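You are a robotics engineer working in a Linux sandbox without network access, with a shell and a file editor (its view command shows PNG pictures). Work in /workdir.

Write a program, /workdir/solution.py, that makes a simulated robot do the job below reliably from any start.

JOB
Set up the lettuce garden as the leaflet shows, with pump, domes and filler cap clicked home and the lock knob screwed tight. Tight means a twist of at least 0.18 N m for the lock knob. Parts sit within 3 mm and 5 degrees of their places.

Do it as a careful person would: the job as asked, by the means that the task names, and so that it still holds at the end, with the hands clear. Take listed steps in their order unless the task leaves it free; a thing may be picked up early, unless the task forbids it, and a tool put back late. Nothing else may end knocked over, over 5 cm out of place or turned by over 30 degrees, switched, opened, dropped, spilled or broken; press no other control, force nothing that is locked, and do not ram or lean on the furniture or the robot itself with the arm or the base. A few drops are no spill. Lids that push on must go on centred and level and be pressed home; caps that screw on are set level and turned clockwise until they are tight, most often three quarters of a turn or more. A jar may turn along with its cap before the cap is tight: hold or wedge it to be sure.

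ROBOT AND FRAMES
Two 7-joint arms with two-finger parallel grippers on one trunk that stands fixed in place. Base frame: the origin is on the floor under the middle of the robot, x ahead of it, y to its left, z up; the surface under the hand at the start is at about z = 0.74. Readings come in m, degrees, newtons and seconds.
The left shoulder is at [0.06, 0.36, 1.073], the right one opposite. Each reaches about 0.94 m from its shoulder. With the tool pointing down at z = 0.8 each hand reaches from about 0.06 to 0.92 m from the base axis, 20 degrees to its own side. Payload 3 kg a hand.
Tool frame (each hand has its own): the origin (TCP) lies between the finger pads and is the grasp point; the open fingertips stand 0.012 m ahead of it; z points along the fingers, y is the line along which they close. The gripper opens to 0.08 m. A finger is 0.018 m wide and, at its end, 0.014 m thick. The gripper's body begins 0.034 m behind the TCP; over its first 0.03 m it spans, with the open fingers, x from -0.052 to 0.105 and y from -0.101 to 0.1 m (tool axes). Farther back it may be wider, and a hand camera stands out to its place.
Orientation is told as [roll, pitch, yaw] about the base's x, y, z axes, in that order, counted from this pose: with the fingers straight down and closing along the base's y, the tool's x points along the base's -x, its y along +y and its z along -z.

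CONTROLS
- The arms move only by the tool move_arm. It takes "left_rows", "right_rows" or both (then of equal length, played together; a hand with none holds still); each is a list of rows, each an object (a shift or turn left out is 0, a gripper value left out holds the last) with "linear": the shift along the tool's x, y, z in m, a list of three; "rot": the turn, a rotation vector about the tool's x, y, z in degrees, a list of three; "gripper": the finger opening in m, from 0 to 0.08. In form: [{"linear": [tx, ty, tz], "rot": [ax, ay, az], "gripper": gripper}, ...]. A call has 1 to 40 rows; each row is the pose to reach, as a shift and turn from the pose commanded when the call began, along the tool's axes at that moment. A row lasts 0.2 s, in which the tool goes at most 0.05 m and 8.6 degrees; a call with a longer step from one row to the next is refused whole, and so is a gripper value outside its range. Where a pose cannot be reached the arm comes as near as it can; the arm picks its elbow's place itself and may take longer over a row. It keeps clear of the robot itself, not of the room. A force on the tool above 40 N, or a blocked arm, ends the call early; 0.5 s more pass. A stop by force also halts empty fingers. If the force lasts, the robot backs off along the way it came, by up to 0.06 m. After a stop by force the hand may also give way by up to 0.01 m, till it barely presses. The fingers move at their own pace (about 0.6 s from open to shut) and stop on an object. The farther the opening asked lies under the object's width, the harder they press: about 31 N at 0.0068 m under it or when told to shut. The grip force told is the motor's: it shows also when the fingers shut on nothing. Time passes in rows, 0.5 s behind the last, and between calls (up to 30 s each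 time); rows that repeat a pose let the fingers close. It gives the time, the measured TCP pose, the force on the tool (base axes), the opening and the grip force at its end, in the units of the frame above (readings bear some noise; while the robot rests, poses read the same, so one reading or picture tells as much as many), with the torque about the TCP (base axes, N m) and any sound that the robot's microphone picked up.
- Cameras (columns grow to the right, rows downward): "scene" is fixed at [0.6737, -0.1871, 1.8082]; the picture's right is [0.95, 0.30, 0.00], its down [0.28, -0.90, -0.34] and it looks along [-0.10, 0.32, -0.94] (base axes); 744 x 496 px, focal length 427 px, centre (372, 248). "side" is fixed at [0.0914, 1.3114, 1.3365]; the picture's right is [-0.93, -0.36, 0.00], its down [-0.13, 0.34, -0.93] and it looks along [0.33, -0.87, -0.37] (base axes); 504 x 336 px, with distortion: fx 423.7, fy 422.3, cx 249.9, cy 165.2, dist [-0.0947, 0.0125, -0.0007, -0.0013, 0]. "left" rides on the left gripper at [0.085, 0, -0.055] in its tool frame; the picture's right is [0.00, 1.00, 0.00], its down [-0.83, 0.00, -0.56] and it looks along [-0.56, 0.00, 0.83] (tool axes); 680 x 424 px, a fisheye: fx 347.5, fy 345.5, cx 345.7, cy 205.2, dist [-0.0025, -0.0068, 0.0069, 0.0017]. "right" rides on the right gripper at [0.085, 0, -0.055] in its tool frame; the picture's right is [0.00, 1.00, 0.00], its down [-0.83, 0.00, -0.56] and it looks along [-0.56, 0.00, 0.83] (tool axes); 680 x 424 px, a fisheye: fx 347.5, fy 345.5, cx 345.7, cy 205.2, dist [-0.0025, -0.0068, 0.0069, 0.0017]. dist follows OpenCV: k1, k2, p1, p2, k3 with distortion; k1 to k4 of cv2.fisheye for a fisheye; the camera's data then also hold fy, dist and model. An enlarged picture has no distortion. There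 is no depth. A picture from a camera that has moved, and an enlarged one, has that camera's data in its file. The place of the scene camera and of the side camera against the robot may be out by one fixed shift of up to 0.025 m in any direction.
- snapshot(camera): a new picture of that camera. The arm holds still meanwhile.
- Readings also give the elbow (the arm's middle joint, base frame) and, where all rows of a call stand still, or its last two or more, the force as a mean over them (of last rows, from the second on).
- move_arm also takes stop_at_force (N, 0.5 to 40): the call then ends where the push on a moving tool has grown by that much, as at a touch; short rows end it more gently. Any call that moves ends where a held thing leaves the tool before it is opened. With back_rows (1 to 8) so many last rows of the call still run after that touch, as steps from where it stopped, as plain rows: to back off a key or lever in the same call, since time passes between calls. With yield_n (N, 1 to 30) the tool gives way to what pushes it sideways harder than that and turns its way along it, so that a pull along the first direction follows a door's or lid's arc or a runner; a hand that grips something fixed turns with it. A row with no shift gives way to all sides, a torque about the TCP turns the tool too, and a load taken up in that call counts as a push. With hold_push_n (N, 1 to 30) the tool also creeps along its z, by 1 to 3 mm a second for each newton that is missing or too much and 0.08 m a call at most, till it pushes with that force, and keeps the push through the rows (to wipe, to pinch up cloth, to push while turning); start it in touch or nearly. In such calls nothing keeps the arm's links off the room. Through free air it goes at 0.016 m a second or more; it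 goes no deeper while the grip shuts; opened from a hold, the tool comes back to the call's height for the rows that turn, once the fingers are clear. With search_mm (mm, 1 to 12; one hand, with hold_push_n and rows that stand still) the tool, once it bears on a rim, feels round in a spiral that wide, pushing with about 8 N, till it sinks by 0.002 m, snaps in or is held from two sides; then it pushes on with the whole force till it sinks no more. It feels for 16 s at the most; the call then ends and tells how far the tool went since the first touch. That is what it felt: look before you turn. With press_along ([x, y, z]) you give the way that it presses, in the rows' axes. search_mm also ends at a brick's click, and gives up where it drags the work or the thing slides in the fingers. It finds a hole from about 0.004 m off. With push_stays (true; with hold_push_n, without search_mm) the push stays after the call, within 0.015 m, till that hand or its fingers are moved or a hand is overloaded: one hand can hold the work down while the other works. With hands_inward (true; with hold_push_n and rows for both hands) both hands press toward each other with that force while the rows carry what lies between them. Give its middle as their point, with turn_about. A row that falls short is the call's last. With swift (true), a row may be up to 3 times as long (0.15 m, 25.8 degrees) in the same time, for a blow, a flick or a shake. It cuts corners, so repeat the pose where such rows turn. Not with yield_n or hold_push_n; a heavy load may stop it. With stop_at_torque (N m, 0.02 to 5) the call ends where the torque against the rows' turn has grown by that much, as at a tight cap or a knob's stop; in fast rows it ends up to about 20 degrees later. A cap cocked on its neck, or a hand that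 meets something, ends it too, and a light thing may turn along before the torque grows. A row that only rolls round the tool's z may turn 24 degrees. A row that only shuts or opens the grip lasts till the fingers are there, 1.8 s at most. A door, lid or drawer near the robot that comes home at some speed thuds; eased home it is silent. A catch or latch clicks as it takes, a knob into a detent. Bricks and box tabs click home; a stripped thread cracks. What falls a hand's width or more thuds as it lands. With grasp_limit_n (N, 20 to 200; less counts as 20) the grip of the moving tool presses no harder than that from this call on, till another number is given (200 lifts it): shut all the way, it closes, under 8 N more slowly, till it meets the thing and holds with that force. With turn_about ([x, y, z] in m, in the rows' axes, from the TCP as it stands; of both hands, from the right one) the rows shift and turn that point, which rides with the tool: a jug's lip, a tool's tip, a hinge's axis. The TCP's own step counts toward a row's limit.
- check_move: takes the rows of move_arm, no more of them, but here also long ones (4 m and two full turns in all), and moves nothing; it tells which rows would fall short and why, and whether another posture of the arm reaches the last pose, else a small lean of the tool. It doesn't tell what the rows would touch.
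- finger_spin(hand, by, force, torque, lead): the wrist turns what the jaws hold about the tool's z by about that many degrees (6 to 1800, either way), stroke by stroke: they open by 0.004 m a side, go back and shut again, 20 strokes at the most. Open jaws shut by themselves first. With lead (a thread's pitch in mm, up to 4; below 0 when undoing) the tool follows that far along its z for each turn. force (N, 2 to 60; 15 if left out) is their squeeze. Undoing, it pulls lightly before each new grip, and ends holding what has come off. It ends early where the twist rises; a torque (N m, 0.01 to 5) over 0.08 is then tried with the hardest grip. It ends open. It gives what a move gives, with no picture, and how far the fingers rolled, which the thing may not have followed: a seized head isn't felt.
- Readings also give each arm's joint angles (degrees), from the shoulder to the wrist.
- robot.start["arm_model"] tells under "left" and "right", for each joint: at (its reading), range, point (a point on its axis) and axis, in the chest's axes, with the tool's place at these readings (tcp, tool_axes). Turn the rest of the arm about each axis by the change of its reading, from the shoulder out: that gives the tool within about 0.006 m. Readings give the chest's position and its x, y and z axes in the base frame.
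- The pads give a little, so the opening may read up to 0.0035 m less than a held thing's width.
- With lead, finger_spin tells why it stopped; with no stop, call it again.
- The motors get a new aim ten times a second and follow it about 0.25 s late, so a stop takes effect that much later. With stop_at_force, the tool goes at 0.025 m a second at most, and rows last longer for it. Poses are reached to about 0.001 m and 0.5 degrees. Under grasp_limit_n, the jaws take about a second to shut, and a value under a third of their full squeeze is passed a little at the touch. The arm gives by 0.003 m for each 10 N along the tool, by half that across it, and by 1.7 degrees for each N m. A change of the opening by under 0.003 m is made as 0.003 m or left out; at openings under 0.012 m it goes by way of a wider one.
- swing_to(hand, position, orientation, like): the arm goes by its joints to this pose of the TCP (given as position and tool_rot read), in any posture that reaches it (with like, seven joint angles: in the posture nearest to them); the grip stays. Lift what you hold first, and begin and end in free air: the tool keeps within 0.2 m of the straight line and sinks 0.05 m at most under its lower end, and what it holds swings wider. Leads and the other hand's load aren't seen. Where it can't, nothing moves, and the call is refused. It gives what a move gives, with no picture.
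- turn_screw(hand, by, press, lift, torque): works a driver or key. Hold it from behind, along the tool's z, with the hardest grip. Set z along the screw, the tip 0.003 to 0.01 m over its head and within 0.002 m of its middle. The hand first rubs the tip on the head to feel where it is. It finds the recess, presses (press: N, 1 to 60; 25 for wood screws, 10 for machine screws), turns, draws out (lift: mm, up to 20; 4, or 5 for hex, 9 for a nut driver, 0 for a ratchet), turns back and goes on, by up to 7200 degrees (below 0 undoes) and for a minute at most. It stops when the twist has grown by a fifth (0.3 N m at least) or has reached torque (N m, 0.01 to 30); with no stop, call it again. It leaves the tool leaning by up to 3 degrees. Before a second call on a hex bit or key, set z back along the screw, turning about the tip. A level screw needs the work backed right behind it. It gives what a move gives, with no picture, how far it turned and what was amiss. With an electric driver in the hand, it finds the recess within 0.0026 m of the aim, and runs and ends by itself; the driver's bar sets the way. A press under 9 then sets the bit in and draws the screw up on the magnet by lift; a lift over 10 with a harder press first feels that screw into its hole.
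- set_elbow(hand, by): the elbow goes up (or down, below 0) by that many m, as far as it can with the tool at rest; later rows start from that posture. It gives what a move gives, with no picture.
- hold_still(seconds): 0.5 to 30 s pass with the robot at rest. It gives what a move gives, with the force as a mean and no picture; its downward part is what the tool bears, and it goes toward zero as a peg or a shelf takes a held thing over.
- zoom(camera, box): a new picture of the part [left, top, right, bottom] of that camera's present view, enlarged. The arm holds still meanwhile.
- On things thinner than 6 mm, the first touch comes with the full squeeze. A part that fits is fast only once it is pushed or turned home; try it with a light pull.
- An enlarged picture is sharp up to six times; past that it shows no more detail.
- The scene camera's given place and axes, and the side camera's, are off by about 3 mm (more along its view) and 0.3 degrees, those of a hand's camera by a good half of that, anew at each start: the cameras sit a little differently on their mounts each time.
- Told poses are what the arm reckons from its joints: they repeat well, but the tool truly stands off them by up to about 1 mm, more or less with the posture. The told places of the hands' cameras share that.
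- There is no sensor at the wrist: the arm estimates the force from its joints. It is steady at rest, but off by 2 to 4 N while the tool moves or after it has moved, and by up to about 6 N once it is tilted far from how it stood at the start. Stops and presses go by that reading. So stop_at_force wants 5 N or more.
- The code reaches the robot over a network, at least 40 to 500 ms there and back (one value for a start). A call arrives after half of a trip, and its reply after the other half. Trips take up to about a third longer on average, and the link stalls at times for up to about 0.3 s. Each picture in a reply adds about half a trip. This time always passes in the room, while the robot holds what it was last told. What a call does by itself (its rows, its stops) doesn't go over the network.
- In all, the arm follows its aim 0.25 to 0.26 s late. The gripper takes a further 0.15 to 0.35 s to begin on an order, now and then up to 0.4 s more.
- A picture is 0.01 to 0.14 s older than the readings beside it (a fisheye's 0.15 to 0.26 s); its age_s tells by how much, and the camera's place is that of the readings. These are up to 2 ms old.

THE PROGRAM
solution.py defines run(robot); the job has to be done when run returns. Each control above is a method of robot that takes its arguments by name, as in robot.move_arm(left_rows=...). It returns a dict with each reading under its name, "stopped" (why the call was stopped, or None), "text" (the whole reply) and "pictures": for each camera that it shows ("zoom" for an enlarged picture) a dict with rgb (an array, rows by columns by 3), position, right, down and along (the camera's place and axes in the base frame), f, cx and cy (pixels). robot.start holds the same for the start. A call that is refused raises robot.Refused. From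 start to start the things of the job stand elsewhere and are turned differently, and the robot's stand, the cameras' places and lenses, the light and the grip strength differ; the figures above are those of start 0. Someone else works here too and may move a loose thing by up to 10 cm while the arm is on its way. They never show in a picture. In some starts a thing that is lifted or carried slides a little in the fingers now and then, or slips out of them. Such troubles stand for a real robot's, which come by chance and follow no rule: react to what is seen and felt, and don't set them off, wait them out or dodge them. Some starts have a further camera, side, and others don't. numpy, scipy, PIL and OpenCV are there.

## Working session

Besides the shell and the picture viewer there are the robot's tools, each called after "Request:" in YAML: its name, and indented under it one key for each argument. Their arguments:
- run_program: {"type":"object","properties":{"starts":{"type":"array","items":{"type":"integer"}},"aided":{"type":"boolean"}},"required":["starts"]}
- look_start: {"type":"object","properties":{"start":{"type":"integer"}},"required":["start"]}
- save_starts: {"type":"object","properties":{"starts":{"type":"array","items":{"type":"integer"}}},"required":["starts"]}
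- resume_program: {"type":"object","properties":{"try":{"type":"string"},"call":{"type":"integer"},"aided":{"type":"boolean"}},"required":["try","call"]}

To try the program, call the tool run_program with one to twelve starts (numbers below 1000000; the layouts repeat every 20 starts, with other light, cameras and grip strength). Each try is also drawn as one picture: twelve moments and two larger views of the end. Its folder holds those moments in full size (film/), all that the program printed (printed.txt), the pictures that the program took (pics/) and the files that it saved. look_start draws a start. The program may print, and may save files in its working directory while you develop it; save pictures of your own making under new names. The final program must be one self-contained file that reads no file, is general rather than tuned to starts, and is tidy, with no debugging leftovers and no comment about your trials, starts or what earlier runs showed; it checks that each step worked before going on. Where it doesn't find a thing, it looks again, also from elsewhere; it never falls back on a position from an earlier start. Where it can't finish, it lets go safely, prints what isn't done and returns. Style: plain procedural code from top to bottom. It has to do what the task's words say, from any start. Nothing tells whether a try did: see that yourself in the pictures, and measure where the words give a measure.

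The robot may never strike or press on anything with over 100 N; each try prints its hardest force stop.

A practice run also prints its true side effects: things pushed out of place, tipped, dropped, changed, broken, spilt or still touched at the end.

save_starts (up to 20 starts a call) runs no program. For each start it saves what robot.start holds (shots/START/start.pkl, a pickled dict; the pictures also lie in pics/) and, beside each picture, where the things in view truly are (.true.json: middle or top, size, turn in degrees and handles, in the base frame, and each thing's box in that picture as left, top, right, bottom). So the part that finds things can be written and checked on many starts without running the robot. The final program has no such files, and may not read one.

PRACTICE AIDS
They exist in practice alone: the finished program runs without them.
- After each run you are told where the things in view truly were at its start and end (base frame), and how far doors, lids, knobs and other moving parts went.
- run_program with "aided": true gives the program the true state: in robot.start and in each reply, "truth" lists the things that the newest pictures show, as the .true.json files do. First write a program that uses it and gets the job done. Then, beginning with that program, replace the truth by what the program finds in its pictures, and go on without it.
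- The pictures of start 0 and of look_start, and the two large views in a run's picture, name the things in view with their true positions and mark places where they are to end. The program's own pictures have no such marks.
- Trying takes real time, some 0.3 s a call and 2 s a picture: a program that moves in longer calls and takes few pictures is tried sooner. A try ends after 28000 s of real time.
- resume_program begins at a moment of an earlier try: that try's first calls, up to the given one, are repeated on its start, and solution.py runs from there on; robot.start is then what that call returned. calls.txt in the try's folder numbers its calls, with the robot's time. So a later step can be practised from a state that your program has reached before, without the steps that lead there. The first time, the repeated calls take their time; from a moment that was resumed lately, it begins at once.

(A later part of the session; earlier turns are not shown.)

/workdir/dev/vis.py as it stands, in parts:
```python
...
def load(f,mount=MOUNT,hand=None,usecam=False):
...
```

```bash
cd /workdir && ls; ls dev src; ls shots | head -30; f=$(ls shots/0/pics/*scene*.true.json 2>/dev/null || find shots -name '*scene*true.json' | head -1); echo $f; python -c "
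import json,sys
d=json.load(open('$f'))
print(json.dumps(d)[:3500])
"; ls runs/031_start111 runs/031_start111/pics | head -20
```

```text
__pycache__
dev
pics
runs
shots
solution.py
src
start0
dev:
cal1.py
cal2.py
cal3.pkl
cal3.py
cal4.py
cal5.py
dv.py
ed.py
ends.py
final.sh
final_029.py
g_work_old.py
holdstat.py
hook.py
lib0.py
m_aided.py
m_deck.py
m_run.py
m_survey.py
m_torque.py
mk.sh
mont.py
rep.py
src_013
src_019
src_020
src_022
src_025
src_029
t_all.sh
t_cham.py
t_guide.py
t_ho.py
t_hold.py
t_host.py
t_hunt.py
t_insp.py
t_pin.py
t_pin2.py
t_plan.py
t_post.py
t_post2.py
t_post3.py
t_stock.py
t_stock2.py
trace.py
vis.py

src:
a_geom.py
b_parts.py
c_fit.py
d_arm.py
e_find.py
f_plan.py
g_look.py
h_work.py
0
1
10
11
12
13
14
15
16
17
18
19
2
3
4
5
6
7
8
9
shots/0/pics/000_scene.true.json
{"time_s": 0.0, "things": [{"name": "garden base", "centre": [0.588, 0.155, 0.782], "size": [0.21, 0.148, 0.085], "yaw": -84.0, "tilt": 0, "foot_top_z": [0.74, 0.825], "box": [341, 210, 410, 304]}, {"name": "grow deck", "centre": [0.612, 0.465, 0.757], "size": [0.203, 0.113, 0.026], "yaw": -90.0, "tilt": 0, "foot_top_z": [0.744, 0.77], "box": [390, 133, 445, 202]}, {"name": "water gauge", "centre": [0.575, 0.325, 0.785], "size": [0.019, 0.019, 0.083], "yaw": -90.0, "tilt": 0, "foot_top_z": [0.744, 0.827], "box": [389, 190, 396, 204]}, {"name": "grow basket", "centre": [0.512, 0.537, 0.771], "size": [0.038, 0.036, 0.055], "yaw": -90.0, "tilt": 0, "foot_top_z": [0.744, 0.799], "box": [385, 122, 399, 139]}, {"name": "seed plug", "centre": [0.453, 0.537, 0.774], "size": [0.022, 0.022, 0.06], "yaw": -90.0, "tilt": 0, "foot_top_z": [0.744, 0.804], "box": [368, 116, 376, 133]}, {"name": "grow basket", "centre": [0.512, 0.469, 0.771], "size": [0.038, 0.036, 0.055], "yaw": -90.0, "tilt": 0, "foot_top_z":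 [0.744, 0.799], "box": [378, 141, 392, 158]}, {"name": "seed plug", "centre": [0.453, 0.469, 0.774], "size": [0.022, 0.022, 0.06], "yaw": -90.0, "tilt": 0, "foot_top_z": [0.744, 0.804], "box": [361, 136, 369, 152]}, {"name": "grow basket", "centre": [0.512, 0.401, 0.771], "size": [0.038, 0.036, 0.055], "yaw": -90.0, "tilt": 0, "foot_top_z": [0.744, 0.799], "box": [371, 161, 385, 179]}, {"name": "seed plug", "centre": [0.453, 0.401, 0.774], "size": [0.022, 0.022, 0.06], "yaw": -90.0, "tilt": 0, "foot_top_z": [0.744, 0.804], "box": [353, 156, 362, 172]}, {"name": "grow basket", "centre": [0.512, 0.333, 0.771], "size": [0.038, 0.036, 0.055], "yaw": -90.0, "tilt": 0, "foot_top_z": [0.744, 0.799], "box": [364, 182, 378, 199]}, {"name": "seed plug", "centre": [0.453, 0.333, 0.774], "size": [0.022, 0.022, 0.06], "yaw": -90.0, "tilt": 0, "foot_top_z": [0.744, 0.804], "box": [346, 177, 354, 192]}, {"name": "lamp post", "centre": [0.655, -0.269, 0.859], "size": [0.018, 0.018, 0.231], "yaw": -91.0, "tilt": 0, "foot_top_z": [0.744, 0.975], "box": [344, 434, 359, 454]}, {"name": "lamp hood", "centre": [0.611, -0.126, 0.757], "size": [0.2, 0.135, 0.027], "yaw": -91.0, "tilt": 0, "foot_top_z": [0.744, 0.771], "box": [314, 324, 384, 416]}, {"name": "water pump", "centre": [0.64, 0.325, 0.768], "size": [0.036, 0.026, 0.048], "yaw": -90.0, "tilt": 0, "foot_top_z": [0.744, 0.792], "box": [409, 200, 422, 218]}, {"name": "grow dome", "centre": [0.457, 0.064, 0.758], "size": [0.036, 0.035, 0.036], "yaw": -30.0, "tilt": 0, "foot_top_z": [0.74, 0.776], "box": [313, 272, 328, 288]}, {"name": "grow dome", "centre": [0.475, -0.112, 0.762], "size": [0.036, 0.035, 0.036], "yaw": -91.0, "tilt": 0, "foot_top_z": [0.744, 0.78], "box": [295, 340, 311, 357]}]}
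runs/031_start111:
calls.txt
film
film.png
log.txt
pics
printed.txt
solution.py
start.pkl
v001_glance.jpg
v001_glance.pkl
v002_glance.jpg
v002_glance.pkl
v003_glance.jpg
v003_glance.pkl
v004_glance.jpg
v004_glance.pkl
v005_glance.jpg
v005_glance.pkl
v006_glance.jpg
```

```bash
cd /workdir && sed -n 640,1060p solution.py
```

```text
        "brown": lambda: ramp(red - blue, 0.05, 0.25) * ramp(np.percentile(red, 75) - red, 0.1, 0.4),
        "dark": lambda: ramp(np.percentile(blue, 85) - tones.max(2), 0.15, 0.5),
        "pale": lambda: ramp(red - blue, 0.45, 0.3) * ramp((red + blue) / 2 - green, 0.08, 0.04)
                        * ramp(green - np.maximum(red, blue), 0.15, 0.08) * ramp(green, 4.0, 4.4),
        "clear": lambda: ramp(green - red - around(green - red), 0.02, 0.08)
                         * ramp(green - np.maximum(red, blue), 0.2, 0.1),
        "any": lambda: np.ones_like(red),
    }[colour]().astype(np.float16)


def colour_share(view, kind, middles):
    """How well the part's colours show if it stands with its middle at these points, from 0 to 1."""
    def shows(colour, points):
        pixels = project(view, points)
        inside = in_picture(view, pixels)
        columns, rows = (pixels.T * inside).round().astype(int)
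        return cached(view, colour_map, colour)[rows, columns].astype(float) * inside

    shares = [sum(shows(colour, middles + mark) for mark in np.array(marks) * MM) / len(marks)
              for colour, marks in LOOKS[kind].colours.items()]
    return np.minimum(shares[0], 3 * shares[-1])


def sketch(shape, spacing):
    """The shape without the printed lines that a search this coarse cannot tell apart."""
    return [piece for piece in shape if spacing < 1.6 * MM or not getattr(piece, "printed", False)]


def home_in(view, shape, pose, spacing, axes, pivot, turn, others=()):
    """Searches ever more finely round a pose: along the first two axes, and turned about the third."""
    grid = np.array([a * axes[0] + b * axes[1] for a in range(-3, 4) for b in range(-3, 4)])
    while spacing > 0.5 * MM:
        step = max(1.5 * spacing / MM, 7 / pixels_per_mm(view, pivot))
        points, ways = visible_outline(view, sketch(shape, spacing), pose, step, others)
        turned = [frame(pivot, spin(axes[2] * turn * k)) @ frame(-pivot) @ pose
                  for k in (range(-2, 3) if turn else [0])]
        scores = np.array([support(view, points, ways, each, grid * spacing, spacing) for each in turned])
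        which, where = np.unravel_index((scores - 0.002 * norm(grid, axis=1)).argmax(), scores.shape)
        pose, pivot = frame(grid[where] * spacing) @ turned[which], pivot + grid[where] * spacing
        spacing, turn = spacing / 2, turn / 2
    return pose


def middle_of(kind, pose):
    return carry(pose, LOOKS[kind].middle)


def half_turned(kind, pose):
    return pose @ upright(2 * LOOKS[kind].middle, 180)


def holder(kind, pose):
    return [([block(13, 13, 0, LOOKS[kind].foot)], pose)] if LOOKS[kind].foot else []


def sighting(view, kind, pose, spacing, others=()):
    """Pins down a standing part near a pose, and rates how sure that is and how much of it shows."""
    part, shape, foot = LOOKS[kind], SHAPES[kind], holder(kind, pose)
    turn = np.degrees(spacing / MM / part.radius) if part.period else 0
    pose = home_in(view, shape, pose, spacing, np.eye(3), middle_of(kind, pose), turn, [*others, *foot])
    found = fit([view], shape, pose, [2, 2, 0.3, 0.01, 0.01, 2 if part.period else 0.01], [*others, *foot], FINE)
    colour = colour_share(view, kind, middle_of(kind, found.pose)[None])[0]
    whole, _ = visible_outline(view, shape, pose, part.radius / 8, foot)
    shown = carry(pose, whole)
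    shown = in_picture(view, project(view, shown)) & unhidden(view, shown, [(s, p, 0) for s, p in others])
    return NS(pose=found.pose, quality=found.quality, score=found.quality * min(1, 0.2 + colour),
              shown=shown.sum() / (len(shown) + 1))


def scan(view, kind, spots, spacing):
    """How well a view bears out a standing part with its middle at each of the spots, and at which yaw."""
    part, shape = LOOKS[kind], sketch(SHAPES[kind], spacing)
    shares, scores, yaws = colour_share(view, kind, spots), np.zeros(len(spots)), np.zeros(len(spots))
    tiles = np.floor(spots[:, :2] / 0.07) @ [1, 100] * (kind not in LARGE)
    for tile in np.unique(tiles[shares > 0.4]):
        members = np.flatnonzero((tiles == tile) & (shares > 0.4))
        middle = spots[members].mean(0)
        for turns, yaw in enumerate(np.arange(0, max(part.period, 1), 5 if kind in LARGE else 22.5)):
            pose = upright(middle, yaw) @ frame(-part.middle)
            if turns == 0 or kind not in LARGE:
                seen_from = upright([*view.camera[:2, 3], middle[2]]) if kind in LARGE else pose
                points, ways = visible_outline(view, shape, seen_from, 1.5 * spacing / MM)
            rated = support(view, points, ways, pose, spots[members] - middle, spacing) * (1 + shares[members])
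            yaws[members[rated > scores[members]]] = yaw
            scores[members] = np.maximum(scores[members], rated)
    return scores, yaws


def hunt(views, kind, floor, known):
    """Yields the likeliest poses of a part that stands at a height, clear of the known things. All views vote."""
    part = LOOKS[kind]
    spacing = np.clip(part.radius / 6, 2, 7) * MM
    bounds = np.array([view.aim[:2] + side * min(1.2 * view.radius, 0.26) for view in views for side in (-1, 1)])
    lines = map(np.arange, bounds.min(0), bounds.max(0), [spacing] * 2)
    spots = np.stack(np.meshgrid(*lines, floor), axis=-1, dtype=np.float32)[:, :, 0]
    votes, voters, top, yaws, witness = np.zeros((5, *spots.shape[:2]), np.float32)
    for index, view in enumerate(views):
        seen = norm(spots - view.aim, axis=-1) < 1.6 * view.radius
        seen[seen] = in_picture(view, project(view, spots[seen] + UP * min(part.top, 100) * MM), 15)
        scores, turns = np.zeros((2, *seen.shape), np.float32)
        scores[seen], turns[seen] = scan(view, kind, spots[seen], spacing)
        votes, voters = votes + maximum_filter(scores, 3) * seen, voters + seen
        yaws[scores > top], witness[scores > top], top = turns[scores > top], index, np.maximum(scores, top)
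    votes = votes / np.maximum(voters + 0.3, part.witnesses) + 0.1 * top
    if part.witnesses:
        votes -= 0.9 * median_filter(votes, 11)
    for thing in known:
        votes[covers(thing, spots)] = 0
    while votes.max() > 0.1:
        peak = np.unravel_index(votes.argmax(), votes.shape)
        pose = upright(spots[peak], yaws[peak]) @ frame(-part.middle)
        yield sighting(views[int(witness[peak])], kind, pose, spacing).pose
        votes[norm(spots - spots[peak], axis=-1) < min(1.5 * part.radius, 40) * MM] = 0


def covers(thing, points, margin=0.0):
    """Whether points lie within a thing's outline as seen from above."""
    inside = (carry(inv(thing.pose), points) - LOOKS[thing.kind].middle)[..., :2] / MM
    half = {"base": (105, 60), "deck": (101, 56), "hood": (100, 45)}.get(thing.kind)
    if half:
        return (abs(inside) < np.add(half, margin)).all(-1)
    return norm(inside, axis=-1) < LOOKS[thing.kind].radius + margin


def neighbours(things, point, radius=0.1):
    return [(SHAPES[thing.kind], thing.pose) for thing in things if covers(thing, point, radius / MM)]


def rating(views, kind, pose, known):
    """A part at a pose, scored by all views that show the place; proof tells how well its telltale features show."""
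    middle = middle_of(kind, pose) + UP * min(LOOKS[kind].top, 100) * MM
    views = [view for view in views if in_picture(view, project(view, middle), 15)]
    checks = [sighting(view, kind, pose, 1.5 * MM, neighbours(known, middle)) for view in views]
    weights = np.array([check.shown for check in checks]) ** 3
    proof = sum(weight * fit([view], TELLTALES[kind], check.pose, [0.1] * 3 + [0.01] * 3, reaches=(1,)).quality
                for view, check, weight in zip(views, checks, weights) if kind in TELLTALES)
    score = weights @ [check.score for check in checks] / max(weights.sum() + 0.1, LOOKS[kind].witnesses)
    if checks:
        pose = max(checks, key=lambda check: check.score * check.shown).pose
    return NS(kind=kind, pose=pose, host=None, seat=None, sure=True, doubts=0, score=score, proof=proof)


def stocktake(views, kind, floor, count, known, bar):
    """Up to count standing parts of a kind, clear of the known things, that the views agree on."""
    rated, found = [], []
    for pose in islice(hunt(views, kind, floor, known), 6 if kind in LARGE else 40 if LOOKS[kind].witnesses else 20):
        poses = [pose, half_turned(kind, pose)] if kind in TELLTALES else [pose]
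        rated.append(max((rating(views, kind, each, known) for each in poses), key=lambda each: each.proof))
        if sum(each.score > 0.6 for each in rated[:-1]) >= count:
            break
    for thing in sorted(rated, key=lambda each: -each.score):
        taken = any(covers(other, middle_of(kind, thing.pose), 5) for other in known + found)
        if len(found) < count and thing.score > bar + 0.06 * LOOKS[kind].witnesses and not taken:
            found.append(thing)
    return found

# ---------------------------------------------------------------- planning

def handling(grip, width, entry, push, squeeze=30, yaws=range(0, 360, 15), symmetry=15, leans=(0, 12, -12, 24, -24),
             short=0.0, slack=4.0, clicks=False, peek=None):
    """How a part is handled, in mm, newtons and degrees.

    grip is where the fingers take it and width how wide it is there. entry is how far it travels from the rim of
    its place to its seat, short how much of that it slides by itself because the fingers cannot follow, and
    slack how much higher than its seat it may seem to be when it is home.
    A part that hides its place is first held aside: peek is the place's x and y in the tool's axes and the height.
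    """
    return NS(grip=np.array(grip) * MM, width=width * MM, entry=entry * MM, push=push, squeeze=squeeze, yaws=yaws,
              symmetry=symmetry, leans=leans, short=short * MM, slack=slack * MM, flat=len(yaws) <= 4, clicks=clicks,
              peek=peek)


HANDLING = {
    "pump": handling((0, 0, 50.8), 8, 10, 25, squeeze=60, symmetry=180, leans=(0,), clicks=True),
    "deck": handling((0, 0, 16), 43.5, 6, 8, squeeze=60, yaws=(90, 270), symmetry=360, leans=(0, 10, 20),
                     slack=2, peek=(80, 0, 100)),
    "cap": handling((0, 0, 25), 16, 7, 22, squeeze=50, clicks=True),
    "gauge": handling((0, 0, 74), 14, 55, 6),
    "basket": handling((0, 0, 54.5), 38, 40, 6),
    "plug": handling((0, 0, 60), 22.5, 51, 0, squeeze=20, short=5),
    "dome": handling((0, 0, 24), 36.3, 3, 20, squeeze=25, clicks=True),
    "post": handling((0, 0, 199), 18, 60, 10, squeeze=60, yaws=range(0, 360, 90), symmetry=90, leans=(0, 12, 24, 33)),
    "hood": handling((0, -71.3, 26), 22, 30.5, 8, squeeze=60, yaws=(270, 90), symmetry=360, leans=(0, 10, 20),
                     peek=(65, 40, 55)),
    "knob": handling((0, 0, 24), 29.6, 5.5, 5, leans=(0,)),
}
PARKING = {"left": [0.38, 0.42, 1.13], "right": [0.38, -0.38, 1.13]}
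PASSING_LEANS = (0, 12, 24, 33)
GAPE = 14 * MM
DANGLE = 45 * MM
DECK_ROLL, DECK_PITCH = -5.0, 2.5
HOOD_SAG = 3.3
KNOB_TRAVEL = 6
KNOB_TWIST = 0.3
ATTEMPTS = 7
HAND_CORNERS = np.array([[x, y, piece.high[2]] for piece in HAND_BODY for x in (piece.low[0], piece.high[0])
                         for y in (piece.low[1], piece.high[1])]) * MM
FOREARM = [box([-50, -120, -65], [250, 120, 300])]


def all_but(*left_out):
    return [thing for thing in state.things if not any(thing is each for each in left_out)]


def obstacles(*left_out):
    return np.vstack([np.empty((0, 3)), *[carry(thing.pose, HULLS[thing.kind]) for thing in all_but(*left_out)]])


def room(shape, pose, points):
    """The distance from a shape to the nearest of the points, in mm."""
    return -depth_in(shape, carry(inv(pose), points) / MM).max(initial=-100)


def clearance(hand, pose, width, points):
    """The room round the fingers, the hand and the forearm at a tool pose, in mm."""
    points = points[norm(points - pose[:3, 3], axis=1) < 0.4]
    wrist = upright(carry(pose, WRIST), bearing(hand, pose[:3, 3]) + 180)
    return min(room(HAND_BODY + fingers(width), pose, points), room(FOREARM, wrist, points),
               (carry(pose, HAND_CORNERS)[:, 2].min() - TRAY - 8 * MM) / MM)


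def grip_pose(kind, pose, yaw, lean):
    return pose @ pointing_down(HANDLING[kind].grip, yaw, lean)


def effort(hand, pose, headroom, width, points):
    """How awkward a tool pose is; infinite if it or the way up from it is out of reach, or if it has no room."""
    if not (reachable(hand, pose) and reachable(hand, raised(pose, headroom))):
        return np.inf
    free = clearance(hand, pose, width, points)
    if free < 1:
        return np.inf
    forward = carry(pose, HAND_CORNERS)[:, 0].max() - pose[0, 3]
    return 100 / min(free, 25) + 40 * forward + 30 * abs(pose[1, 3] - shoulder(hand)[1])


def best_way(thing, start, goal, leans=()):
    """The easiest way for one hand to take a thing from one pose to another, or None."""
    kind, how, points = thing.kind, HANDLING[thing.kind], obstacles(thing)
    easiest = None
    for hand in HANDS:
        for lean in leans or how.leans:
            if easiest and easiest.effort < abs(lean) + 20:
                continue
            ends = []
            for pose, headroom, gape in ((start, 0.1, GAPE), (goal, how.entry + 0.03, GAPE / 2)):
                poses = {yaw: grip_pose(kind, pose, yaw, lean) for yaw in how.yaws}
                ends.append([(yaw, effort(hand, at, headroom, how.width + gape, points), wrist_angles(hand, at)[2])
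                             for yaw, at in poses.items()])
            for yaw, taking, first in ends[0]:
                for last_yaw, setting, last in ends[1]:
                    total = taking + setting + abs(lean) + abs(last - first) / 40
                    if (yaw - last_yaw) % how.symmetry == 0 and total < (easiest.effort if easiest else np.inf):
                        easiest = NS(hand=hand, yaw=yaw, lean=lean, turn=last_yaw - yaw, effort=total)
    return easiest


# ---------------------------------------------------------------- getting about and looking round

SURVEY_LANES = {"left": (0.44, 0.17), "right": (-0.33, -0.08)}
SURVEY_ROUNDS = [(0.42, [((0.50, 0.71), 0.22, 0, 14), ((0.68,), 0.34, 0, -10)]),
                 (0.39, [((0.50, 0.75), 0.26, 30, 5)]),
                 (0.34, [((0.46, 0.66), 0.26, -25, 20)])]
SEEKING_VIEWS = [(0, 14), (30, -5), (-30, 5), (70, 20)]
CALIBRATION_VIEWS = [(0.24, 0, 0), (0.30, 0, 25), (0.36, 40, 0), (0.24, 90, 0), (0.24, 150, 0)]


def the(kind):
    return next(thing for thing in state.things if thing.kind == kind)


def in_garden(thing):
    return thing.kind == "base" or thing.host is not None


def hiding(thing, *left_out):
    return neighbours(all_but(thing, *left_out), middle_of(thing.kind, thing.pose))


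def landmark():
    """The part by which the garden is best found."""
    return next(thing for kind in ("hood", "deck", "base") for thing in filter(in_garden, state.things)
                if thing.kind == kind)


def relocate(thing, pose):
    """Notes a thing's new pose; a part of the garden takes the whole garden along."""
    if in_garden(thing):
        turn = heading((pose @ inv(thing.pose))[:, 0])
        change = upright(pose[:3, 3] * [1, 1, 0], turn) @ frame(thing.pose[:3, 3] * [-1, -1, 0])
        for part in filter(in_garden, all_but(thing)):
            part.pose = change @ part.pose
    thing.pose, thing.sure = pose, True


def confirm(thing, found):
    """Demands a good fit; a little less so of a thing that has been looked for and found again."""
    if found.quality < LOOKS[thing.kind].crisp * max(1 - 0.12 * thing.doubts, 0.6):
        thing.doubts += 1
        (landmark() if in_garden(thing) else thing).sure = False
        raise Trouble(f"the {thing.kind} is not where it was")


def carrying(hand):
    return state.load if state.load and state.load.hand == hand else None


def is_held(load):
    return abs(opening(load.hand) - load.opening) < 3 * MM


def go(hand, goal, by=move, **options):
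    """A move that has to come to its end, with the load still in its grip."""
    stopped = by(hand, goal, **options)
    if carrying(hand) and not is_held(state.load):
        raise Trouble(f"the {state.load.thing.kind} has slipped")
    if stopped:
        raise Trouble(f"the {hand} arm was stopped: {stopped}")


def travel(hand, goal):
    """Goes up, across at the lowest height that has room for the hand and its load, and down. Empty fingers open."""
    start, load = tool(hand), carrying(hand)
    points = obstacles(state.load and state.load.thing)

    def roomy(pose):
        return (clearance(hand, pose, opening(hand), points) > 22
                and (not load or room(SHAPES[load.thing.kind], pose @ load.hold, points) > 22))

    for height in max(start[2, 3], goal[2, 3]) + np.arange(0, 0.32, 0.02):
        first, last = (within_reach(hand, raised(pose, height - pose[2, 3])) for pose in (start, goal))
        if all(roomy(pose) for pose in [*arc(hand, first, last), *course(hand, first, last, 0.03)]):
            break
    if height > start[2, 3] + 0.002:
        go(hand, first)
    go(hand, last, by=swing)
    if height > goal[2, 3] + 0.002 or not load and opening(hand) < 0.075:
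        go(hand, goal, gripper=None if load else 0.08)


def park(hand):
    if norm(tool(hand)[:3, 3] - PARKING[hand]) > 0.02:
        travel(hand, pointing_down(PARKING[hand], 0))


def glance(hand, point, radius, distance, inward, pitch):
    """A picture of what lies round a point, with the hand turned inward and pitched by so many degrees."""
    park(HANDS[hand == "left"])
    travel(hand, viewpoint(hand, point, distance, inward * np.sign(WRIST_MIDDLE[hand]), pitch))
    return look(hand, point, radius)


def views_of(hand, thing):
    """Pictures of a thing from three sides."""
    hull = carry(thing.pose, HULLS[thing.kind])
    middle, size = (hull.min(0) + hull.max(0)) / 2, norm(np.ptp(hull, axis=0)) / 2
    return [glance(hand, middle, size + 0.005, 0.2 + size, *side) for side in SEEKING_VIEWS[:3]]


def lacking():
    counts = {kind: COUNTS.get(kind, 1) - sum(thing.kind == kind for thing in state.things) for kind in LOOKS}
    return {kind: count for kind, count in counts.items() if count}


def survey():
    """Looks over the whole table, and again from other sides, until every part is found."""
    views = []
    for bar, sweeps in SURVEY_ROUNDS:
        for hand, (outer, inner) in SURVEY_LANES.items():
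            for ahead, radius, inward, pitch in sweeps:
                for spot in [(x, outer, TABLE) for x in ahead] + [(x, inner, TABLE) for x in ahead[::-1]]:
                    views.append(glance(hand, np.array(spot), radius, 0.52, inward, pitch))
        for kind, count in lacking().items():
            state.things += stocktake(views, kind, FLOORS.get(kind, TRAY), count, state.things, bar)
        if not lacking():
            return
    raise Impasse("not found: " + ", ".join(lacking()))


def seek(thing):
    """Looks for a thing round its last known place. If a loose one is not there, all loose ones are forgotten."""
    kind, middle, views = thing.kind, middle_of(thing.kind, thing.pose), []
    hand = min((each for each in HANDS if not carrying(each)), key=lambda each: norm(shoulder(each) - middle))
    floor = thing.pose[2, 3] if in_garden(thing) else FLOORS.get(kind, TRAY)
    known = [other for other in all_but(thing, state.load and state.load.thing)
             if not (in_garden(thing) and in_garden(other))]
    size, bar = (LOOKS[kind].radius + LOOKS[kind].top / 2) * MM, 0.35 if in_garden(thing) else 0.42
    for inward, pitch in SEEKING_VIEWS:
        views.append(glance(hand, np.array([*middle[:2], floor]), 0.11 + size, 0.33 + size, inward, pitch))
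        for found in stocktake(views, kind, floor, 1, known, bar) if len(views) > 1 else []:
            reversed_garden = in_garden(thing) and kind == "deck" and found.pose[:, 0] @ thing.pose[:, 0] < 0
            return relocate(thing, half_turned(kind, found.pose) if reversed_garden else found.pose)
    if in_garden(thing):
        raise Trouble("the garden was not found")
    state.things = [each for each in state.things if in_garden(each) or state.load and state.load.thing is each]


def calibrate(hand):
    """Finds how a hand's camera truly sits, from pictures of the deck taken from several sides."""
    deck = the("deck")
    views = [glance(hand, deck.pose[:3, 3], 0.12, *each) for each in CALIBRATION_VIEWS]
    start = sighting(views[0], "deck", deck.pose, 3 * MM, hiding(deck)).pose
    found = fit(views, SHAPES["deck"], start, [4, 4, 1, 0.3, 0.3, 2], hiding(deck),
                reaches=(6, 4, *WIDE), mount_leeway=[2, 2, 2, 0.2, 0.2, 0.2])
    confirm(deck, found)
    state.mount[hand] = found.mount
    relocate(deck, found.pose)


# ---------------------------------------------------------------- handling

def look_at(hand, kind, pose):
    return look(hand, carry(pose, HULLS[kind]), 0.01)


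def standing_leeway(kind, shift, tilt):
    return [shift, shift, shift, tilt, tilt, 1 if LOOKS[kind].period else 0.01]


def square_up(view, pose, others):
    """The post looks much the same at neighbouring yaws, so each of them is fitted in turn."""
```

```bash
cd /workdir && sed -n 1060,1460p solution.py
```

```text
    """The post looks much the same at neighbouring yaws, so each of them is fitted in turn."""
    starts = [home_in(view, SHAPES["post"], pose @ offset(yaw=yaw), 1.2 * MM, np.eye(3), pose[:3, 3], 0, others)
              for yaw in range(-21, 22, 3)]
    return best(fit([view], SHAPES["post"], start, [1, 1, 1, 0.05, 0.05, 0.7], others, FINE) for start in starts)


def pick(thing, way):
    """Looks at a part from above and again from between the fingers, grips it and lifts it off."""
    hand, kind, how = way.hand, thing.kind, HANDLING[thing.kind]

    def grip(height):
        return raised(grip_pose(kind, thing.pose, way.yaw, way.lean), height)

    park(HANDS[hand == "left"])
    travel(hand, grip(0.12 if kind in LARGE else 0.065))
    views = [look_at(hand, kind, thing.pose)]
    found = sighting(views[0], kind, thing.pose, 2.5 * MM, hiding(thing))
    if kind == "post":
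        found = square_up(views[0], found.pose, hiding(thing) + holder(kind, found.pose))
    confirm(thing, found)
    thing.pose, thing.sure = found.pose, False
    go(hand, grip(0.04), pace=0.02, gripper=how.width + GAPE)
    go(hand, grip(0.006), pace=0.005, stop_at_force=8)
    views.append(look_at(hand, kind, thing.pose))
    others = hiding(thing) + holder(kind, thing.pose)
    found = fit(views, SHAPES[kind], thing.pose, standing_leeway(kind, 1.5, 0.05), others)
    close = fit(views[1:], SHAPES[kind], found.pose, standing_leeway(kind, 0.3, 0.05), others, FINE)
    confirm(thing, close)
    thing.pose = found.pose
    move(hand, grip(0), pace=0.002, stop_at_force=6)
    astray = carry(inv(tool(hand)), grip(0)[:3, 3])
    set_fingers(hand, 0, grasp_limit_n=how.squeeze)
    hold = frame(astray * [1, 0, 1]) @ inv(grip_pose(kind, np.eye(4), way.yaw, way.lean))
    load = NS(thing=thing, hand=hand, hold=hold, opening=how.width - MM, turn=way.turn, origin=thing.pose, misses=0)
    if norm(astray) > 4 * MM or not is_held(load):
        raise Trouble(f"the {kind} was not gripped")
    state.load, thing.sure, unladen = load, True, borne(hand)
    if not LOOKS[kind].foot:
        state.vacant.append(middle_of(kind, thing.pose) - UP * (FLOORS.get(kind, TRAY) - TRAY))
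    go(hand, raised(tool(hand), (LOOKS[kind].foot + 12) * MM), pace=0.012)
    if kind == "post" and borne(hand) > unladen + 5:
        go(hand, grip(0), pace=0.004)
        state.load, thing.sure = None, False
        raise Trouble("the post stuck in its holder")


def measure_hold(load):
    """Measures how the load lies in the fingers, where it may have slid or swung."""
    kind, how = load.thing.kind, HANDLING[load.thing.kind]
    view = look_at(load.hand, kind, tool(load.hand) @ load.hold)
    shape = SHAPES[kind]
    twist = 2 if kind == "pump" else 0.3 if how.flat else 0.01
    lever = norm(HULLS[kind] - how.grip, axis=1).max()
    roll, tilt = (0.01, 0.01) if kind == "knob" else (0.3, np.degrees(2 * MM / lever))
    kept = fit([view], shape, view.tool @ load.hold, [0.3, 0.3, 0.3, roll, tilt / 5, twist], (), FINE, view.tool)
    starts = [home_in(view, shape, view.tool @ frame([0, 0, 0.003], spin([0, 3 * k * tilt, 0])) @ load.hold, 2 * MM,
                      view.tool[:3, [0, 2, 1]].T, view.tool[:3, 3], tilt) for k in range(-2, 3)]
    slid = best(fit([view], shape, start, [1, 0.3, 1, roll, tilt, twist], (), FINE, view.tool) for start in starts)
    found = slid if slid.quality > kept.quality + 0.12 else kept
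    if not is_held(load):
        raise Trouble(f"the {kind} has left the fingers")
    load.hold = inv(view.tool) @ found.pose
    return found.quality


def nominal(thing):
    """The pose of a part of the garden, level and at the height that its seat gives it."""
    height = TABLE if thing.kind == "base" else nominal(thing.host)[2, 3] + thing.seat[2, 3]
    return upright([*thing.pose[:2, 3], height], heading(thing.pose[:, 0]))


def pin_down(hand, base):
    """Measures the bare base from three sides. A fit may take one edge of its rim for the other, so both are tried."""
    views, leeway = views_of(hand, base), [2, 2, 0.15, 0.03, 0.03, 1]
    found = sighting(views[0], "base", nominal(base), 2 * MM, hiding(base))
    found = fit(views, SHAPES["base"], found.pose, leeway, hiding(base))
    for _ in range(2):
        starts = [found.pose @ offset(x, y) for x in (-RIM, 0, RIM) for y in (-RIM, 0, RIM)]
        found = best(fit(views, SHAPES["base"], start, leeway, hiding(base), FINE) for start in starts)
    confirm(base, found)
    relocate(base, found.pose)


def measure_host(load, host, point):
    """Measures the part that is to take the load, most closely round a point. The deck is a guide to the base."""
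    kind, shape, deck = host.kind, SHAPES[host.kind], the("deck")
    radii = [0.035] if kind not in LARGE else [0.11] if load.thing is deck else [0.11, 0.035]
    views = [look(load.hand, point, radius) for radius in radii]
    held = [(SHAPES[load.thing.kind], tool(load.hand) @ load.hold)]
    if kind == "base" and in_garden(deck):
        found = sighting(views[0], "deck", nominal(deck), 2 * MM, hiding(deck, load.thing) + held)
        confirm(deck, found)
        relocate(deck, found.pose)
    others = hiding(host, load.thing) + held
    pose, tilt = (host.pose, 1.5) if kind == "hood" else (nominal(host), 0.3 if kind == "post" else 0.03)
    leeway = [2, 2, 0.15, tilt, tilt, 1 if LOOKS[kind].period else 0.01]
    found = fit(views, shape, pose, leeway, others, FINE if landmark().kind == "base" else WIDE, frame(point))
    if kind != "base":
        start = home_in(views[0], shape, pose, 2 * MM, np.eye(3), point, kind in LARGE, others)
        other = fit(views, shape, start, leeway, others, WIDE, frame(point))
        found = other if other.quality > found.quality + 0.1 else found
    confirm(host, found)
    relocate(host, found.pose)


def line_up(load, host, seat):
    """Hovers by the place, measures the load and its host, and gives the tool pose that seats the load."""
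    kind, how = load.thing.kind, HANDLING[load.thing.kind]

    def seated():
        place = host.pose @ seat @ offset(yaw=load.turn)
        return upright(place[:3, 3], heading(place[:, 0])) @ inv(load.hold)

    hover = raised(seated(), how.entry + 0.025)
    if how.peek:
        x, y, height = np.array(how.peek) * MM
        shifts = [(host.pose @ seat)[:3, 3] - carry(seated(), [x, side * y, 0.03]) for side in (1, -1)]
        asides = [frame(shift * [1, 1, 0] + UP * height) @ seated() for shift in shifts]
        hover = within_reach(load.hand, min(asides, key=lambda pose: overreach(load.hand, pose)))
    park(HANDS[load.hand == "left"])
    travel(load.hand, hover)
    if measure_hold(load) < 0.3:
        raise Trouble(f"the {kind} lies askew in the fingers")
    measure_host(load, host, (host.pose @ seat)[:3, 3] + UP * how.entry * (kind != "hood"))
    return seated()


def press(hand, force, **options):
    downward = (tool(hand)[:3, :3].T @ -UP).tolist()
    command("move_arm", **{hand + "_rows": [{}] * 8}, hold_push_n=force, press_along=downward, **options)


def tip_in(load, goal):
    """Lowers the deck into the tank by one corner and levels it against the end wall, then against the side wall."""
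    hand, corner = load.hand, load.hold @ frame(SHAPES["deck"][0].high * MM) @ offset(z=-6)

    def tipped(x, y, z, roll=DECK_ROLL, pitch=DECK_PITCH):
        return goal @ corner @ offset(x, y, z) @ frame(turn=spin([roll, pitch, 0])) @ inv(corner)

    go(hand, tipped(-2, -2.5, 20), pace=0.02)
    go(hand, tipped(-2, -2.5, 9), pace=0.004, stop_at_force=8)
    move(hand, tipped(-2, -2.5, 1.5), pace=0.0015, stop_at_force=6)
    if tool(hand)[2, 3] > tipped(-2, -2.5, 4)[2, 3]:
        raise Trouble("the deck caught on the rim")
    go(hand, tipped(1.5, -2.5, 1.5), pace=0.001)
    move(hand, tipped(1.2, -2.5, 1.5, pitch=0), pace=0.001, stop_at_force=15)
    go(hand, tipped(0.8, 2, 1.5, pitch=0), pace=0.001)
    move(hand, tipped(0.8, 1.4, 0.5, roll=0, pitch=0), pace=0.001, stop_at_force=15)
    press(hand, HANDLING["deck"].push)
    measure_hold(load)
    lying = tool(hand) @ load.hold
    if angle_between(lying[:3, 2], UP) > 1.5 or abs((lying - goal @ load.hold)[2, 3]) > 2.5 * MM:
        raise Trouble("the deck did not come to rest on its seat")


def insert(load, host, goal):
    """Feels the load into its place and presses it home."""
    hand, kind, how = load.hand, load.thing.kind, HANDLING[load.thing.kind]

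    def left():
        return tool(hand)[2, 3] - goal[2, 3]

    go(hand, raised(goal, how.entry + 0.015), pace=0.02)
    go(hand, raised(goal, how.entry + 0.003), pace=0.004, stop_at_force=8)
    state.heard = ""
    stopped = move(hand, raised(goal, max(how.entry - 0.006, how.short)), pace=0.0015, stop_at_force=6)
    if stopped and is_held(load) and left() > how.entry - 0.0015 and kind not in ("dome", "knob"):
        press(hand, max(how.push, 8), search_mm=4)
        shift = frame((tool(hand) - goal)[:3, 3] * [1, 1, 0])
        goal = shift @ goal
        relocate(host, shift @ host.pose)
    if left() > how.short + 0.002 and how.entry > 0.012:
        move(hand, raised(goal, how.short + 0.001), pace=0.003, stop_at_force=8)
    for force in (how.push, 30) if how.clicks else (how.push,):
        if force and is_held(load) and left() < how.short + max(how.entry / 2, 0.01):
            press(hand, force)
        if "snap" in state.heard:
            break
    if how.clicks and "snap" not in state.heard:
        raise Trouble(f"the {kind} did not click home")
    if not how.clicks and not -6 * MM < left() - how.short < max(how.slack, how.entry / 6):
        raise Trouble(f"the {kind} did not come to rest on its seat")


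def screw_down(hand):
    """Turns the knob until a fresh grip gets it no farther; one that binds early is taken off again."""
    start, rolled, stops = tool(hand), 0, 0
    for _ in range(8):
        reply = command("finger_spin", hand=hand, by=1440, force=20, torque=KNOB_TWIST, lead=1.0)
        rolled += reply["fingers rolled"]
        stops = stops + 1 if "twist" in (reply["stopped"] or "") else 0
        if stops > 1 and reply["fingers rolled"] < 45:
            break
        if tool(hand)[2, 3] > start[2, 3] + MM:
            set_fingers(hand, HANDLING["knob"].width + GAPE)
            move(hand, raised(start, -KNOB_TRAVEL * MM / 2), pace=0.002, stop_at_force=6)
    else:
        raise Impasse("the knob did not come tight")
    if rolled < 1400:
        command("finger_spin", hand=hand, by=-rolled - 400, force=30, lead=-1.0)
        raise Trouble("the knob bound before it was down")


def settled(views, thing):
    """The best fit to a part in or above its place, and whether it stands proud of its seat."""
    kind, shape, others, fits = thing.kind, SHAPES[thing.kind], hiding(thing), []
    leeway = standing_leeway(kind, 1, 1.5 if kind in LARGE else 0.2)
    for height in np.arange(0, min(HANDLING[kind].entry, 0.02), 0.004):
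        pose = raised(thing.pose, height)
        for start in (pose, home_in(views[-1], shape, pose, 1.2 * MM, np.eye(3), pose[:3, 3], kind in LARGE, others)):
            found = fit(views, shape, start, leeway, others)
            found.proud = (middle_of(kind, found.pose) - middle_of(kind, thing.pose))[2] > HANDLING[kind].slack
            fits.append(found)
    return max(fits, key=lambda each: each.quality - 0.1 * each.proud)


def inspect(hand, thing):
    """Draws the hand away from a part that it has let go, and checks that the part has gone all the way down."""
    kind, bar = thing.kind, 0.45 if thing.kind in LARGE else 0.2
    views = [look_at(hand, kind, thing.pose)]
    go(hand, raised(tool(hand), 0.06), pace=0.02)
    found = settled([*views, look_at(hand, kind, thing.pose)], thing)
    if found.proud or found.quality < bar + 0.05:
        found = settled(views_of(hand, thing), thing)
    if found.proud or found.quality < bar:
        thing.host, thing.pose, thing.sure = None, found.pose, found.quality >= bar
        raise Trouble(f"the {kind} does not sit in its place")
    if kind in LARGE:
        relocate(thing, found.pose)


def place(load, host, seat):
    """Seats the load and lets it go. A click or the knob's twist shows that it is home, or else a look."""
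    hand, thing, kind = load.hand, load.thing, load.thing.kind
    goal = line_up(load, host, seat)
    if kind == "deck":
        tip_in(load, goal)
    else:
        insert(load, host, goal)
    if kind == "knob":
        screw_down(hand)
    else:
        set_fingers(hand, HANDLING[kind].width + GAPE / 2)
    state.load, thing.host, thing.seat = None, host, seat
    thing.pose = host.pose @ seat @ frame(turn=spin([HOOD_SAG * (kind == "hood"), 0, 0]))
    if HANDLING[kind].clicks or kind == "knob":
        go(hand, raised(tool(hand), 0.06), pace=0.02)
    else:
        inspect(hand, thing)
    return thing


def put_down(load, spot):
    """Stands the load on the table or in its holder, and lets it go."""
    hand, kind = load.hand, load.thing.kind
    park(HANDS[hand == "left"])
    travel(hand, raised(spot @ inv(load.hold), 0.02 + LOOKS[kind].foot * MM))
    measure_hold(load)
    goal = upright(spot[:3, 3], heading(spot[:, 0])) @ inv(load.hold)
    go(hand, raised(goal, 0.01 + LOOKS[kind].foot * MM), pace=0.01)
    move(hand, raised(goal, -0.005), pace=0.002, stop_at_force=6)
    if LOOKS[kind].foot and tool(hand)[2, 3] > goal[2, 3] + 0.005:
        press(hand, 8, search_mm=4)
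    set_fingers(hand, HANDLING[kind].width + GAPE)
    state.load, load.thing.pose = None, spot
    go(hand, raised(tool(hand), 0.05), pace=0.02)


def fetch(thing, way):
    if way.hand not in state.mount:
        calibrate(way.hand)
    if landmark().kind == "base":
        pin_down(way.hand, landmark())
    pick(thing, way)


def pass_on(thing, goal):
    """Stands a part on a vacant spot from which it gets to its place in one more move, or else in two."""
    spots = [upright(spot) for spot in sorted(state.vacant, key=lambda each: abs(each[1] - goal[1, 3]))
             if not any(covers(other, spot, LOOKS[thing.kind].radius + 5) for other in state.things)]
    handy = [spot for spot in spots if best_way(thing, spot, goal)]
    onward = (spot for spot in spots if any(best_way(thing, spot, other, PASSING_LEANS) for other in handy))
    for spot in chain(handy, onward):
        way = best_way(thing, thing.pose, spot, PASSING_LEANS)
        if way:
            fetch(thing, way)
            return put_down(state.load, spot @ offset(yaw=way.turn))
    raise Impasse(f"the hands cannot bring the {thing.kind} to its place")


def take(kind, goal):
    """Picks up the part of this kind that is easiest to bring to the goal pose."""
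    loose = [thing for thing in state.things if thing.kind == kind and not in_garden(thing)]
    loose = [thing for thing in loose if apart(thing.pose, goal) < 0.01] or loose
    for _ in range(3):
        ways = [(thing, way) for thing in loose for way in [best_way(thing, thing.pose, goal)] if way]
        if ways:
            return fetch(*min(ways, key=lambda each: each[1].effort))
        pass_on(min(loose, key=lambda thing: apart(thing.pose, goal)), goal)
    raise Trouble(f"no hand reaches both the {kind} and its place")


# ---------------------------------------------------------------- the job

def lower_back(load):
    """Lowers a load that has slipped and hangs by its tip to where it stood, until it touches."""
    hand, gripped = load.hand, load.origin @ inv(load.hold)
    if apart(tool(hand), gripped) > 3 * MM:
        load.opening, load.hold = opening(hand), frame([0, 0, DANGLE]) @ load.hold
        travel(hand, raised(gripped, DANGLE + (LOOKS[load.thing.kind].foot + 12) * MM))
    move(hand, gripped, pace=0.004, stop_at_force=5)


def back_off():
    """Draws the hands up and away from the work, and notes a load that has been lost."""
    load = state.load
    if load and not is_held(load):
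        if opening(load.hand) > 1.5 * MM and state.reading[load.hand + "_grip_force"] > 10:
            lower_back(load)
        lost = tool(load.hand) @ load.hold
        load.thing.pose = upright([*lost[:2, 3], FLOORS.get(load.thing.kind, TRAY)], heading(lost[:, 0]))
        load.thing.sure, state.load = False, None
    for hand in HANDS:
        if not carrying(hand):
            set_fingers(hand, min(0.08, opening(hand) + GAPE))
        if tool(hand)[2, 3] < PARKING[hand][2] - 0.01:
            move(hand, raised(tool(hand), 0.07), pace=0.008, stop_at_force=20)


def recover():
    back_off()
    if state.load:
        state.load.misses += 1
        if state.load.misses > 2 or landmark().kind == "base":
            put_down(state.load, state.load.origin)
    for thing in state.things:
        if not thing.sure:
            seek(thing)
            break


def install(kind, host, seat):
    """Brings a part of this kind into its seat on the host, with a fresh look after whatever goes wrong."""
    for attempt in range(ATTEMPTS):
        try:
            if attempt:
                recover()
            if lacking():
                survey()
            if not state.load:
                take(kind, raised(host.pose @ seat, HANDLING[kind].short))
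            thing = place(state.load, host, seat)
            state.done.append(kind)
            return thing
        except Trouble as trouble:
            print(f"At the {kind}: {trouble}.")
    raise Impasse(f"the {kind} could not be set in its place")


def assemble():
    base = the("base")
    install("pump", base, offset(z=5))
    deck = install("deck", base, offset(z=85))
    install("cap", deck, offset(*CAP_HOLE, -7))
    install("gauge", deck, offset(*GAUGE_HOLE, -55))
    baskets = [install("basket", deck, offset(*hole, -40)) for hole in BASKET_HOLES]
    for basket in baskets:
        install("plug", basket, offset(z=4))
    for basket in baskets:
        install("dome", basket, offset(z=52))
    post = install("post", base, offset(*SOCKET, 25))
    hood = install("hood", post, offset(z=200))
    install("knob", hood, offset(z=19 + KNOB_TRAVEL))


def leave():
    """Puts back what is still held and takes both hands clear."""
    back_off()
    if state.load:
        put_down(state.load, state.load.origin)
    for hand in HANDS:
        park(hand)


def run(robot):
    state.robot, state.reading = robot, robot.start
    try:
        for hand in HANDS:
            park(hand)
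        survey()
        assemble()
        print("The lettuce garden is set up.")
    except (Trouble, Impasse) as trouble:
        undone = [kind for kind in HANDLING if state.done.count(kind) < COUNTS.get(kind, 1)]
        print(f"Stopped: {trouble}. Not done: {', '.join(undone)}.")
    try:
        leave()
    except Trouble as trouble:
        print(f"The hands could not be taken clear: {trouble}.")
```

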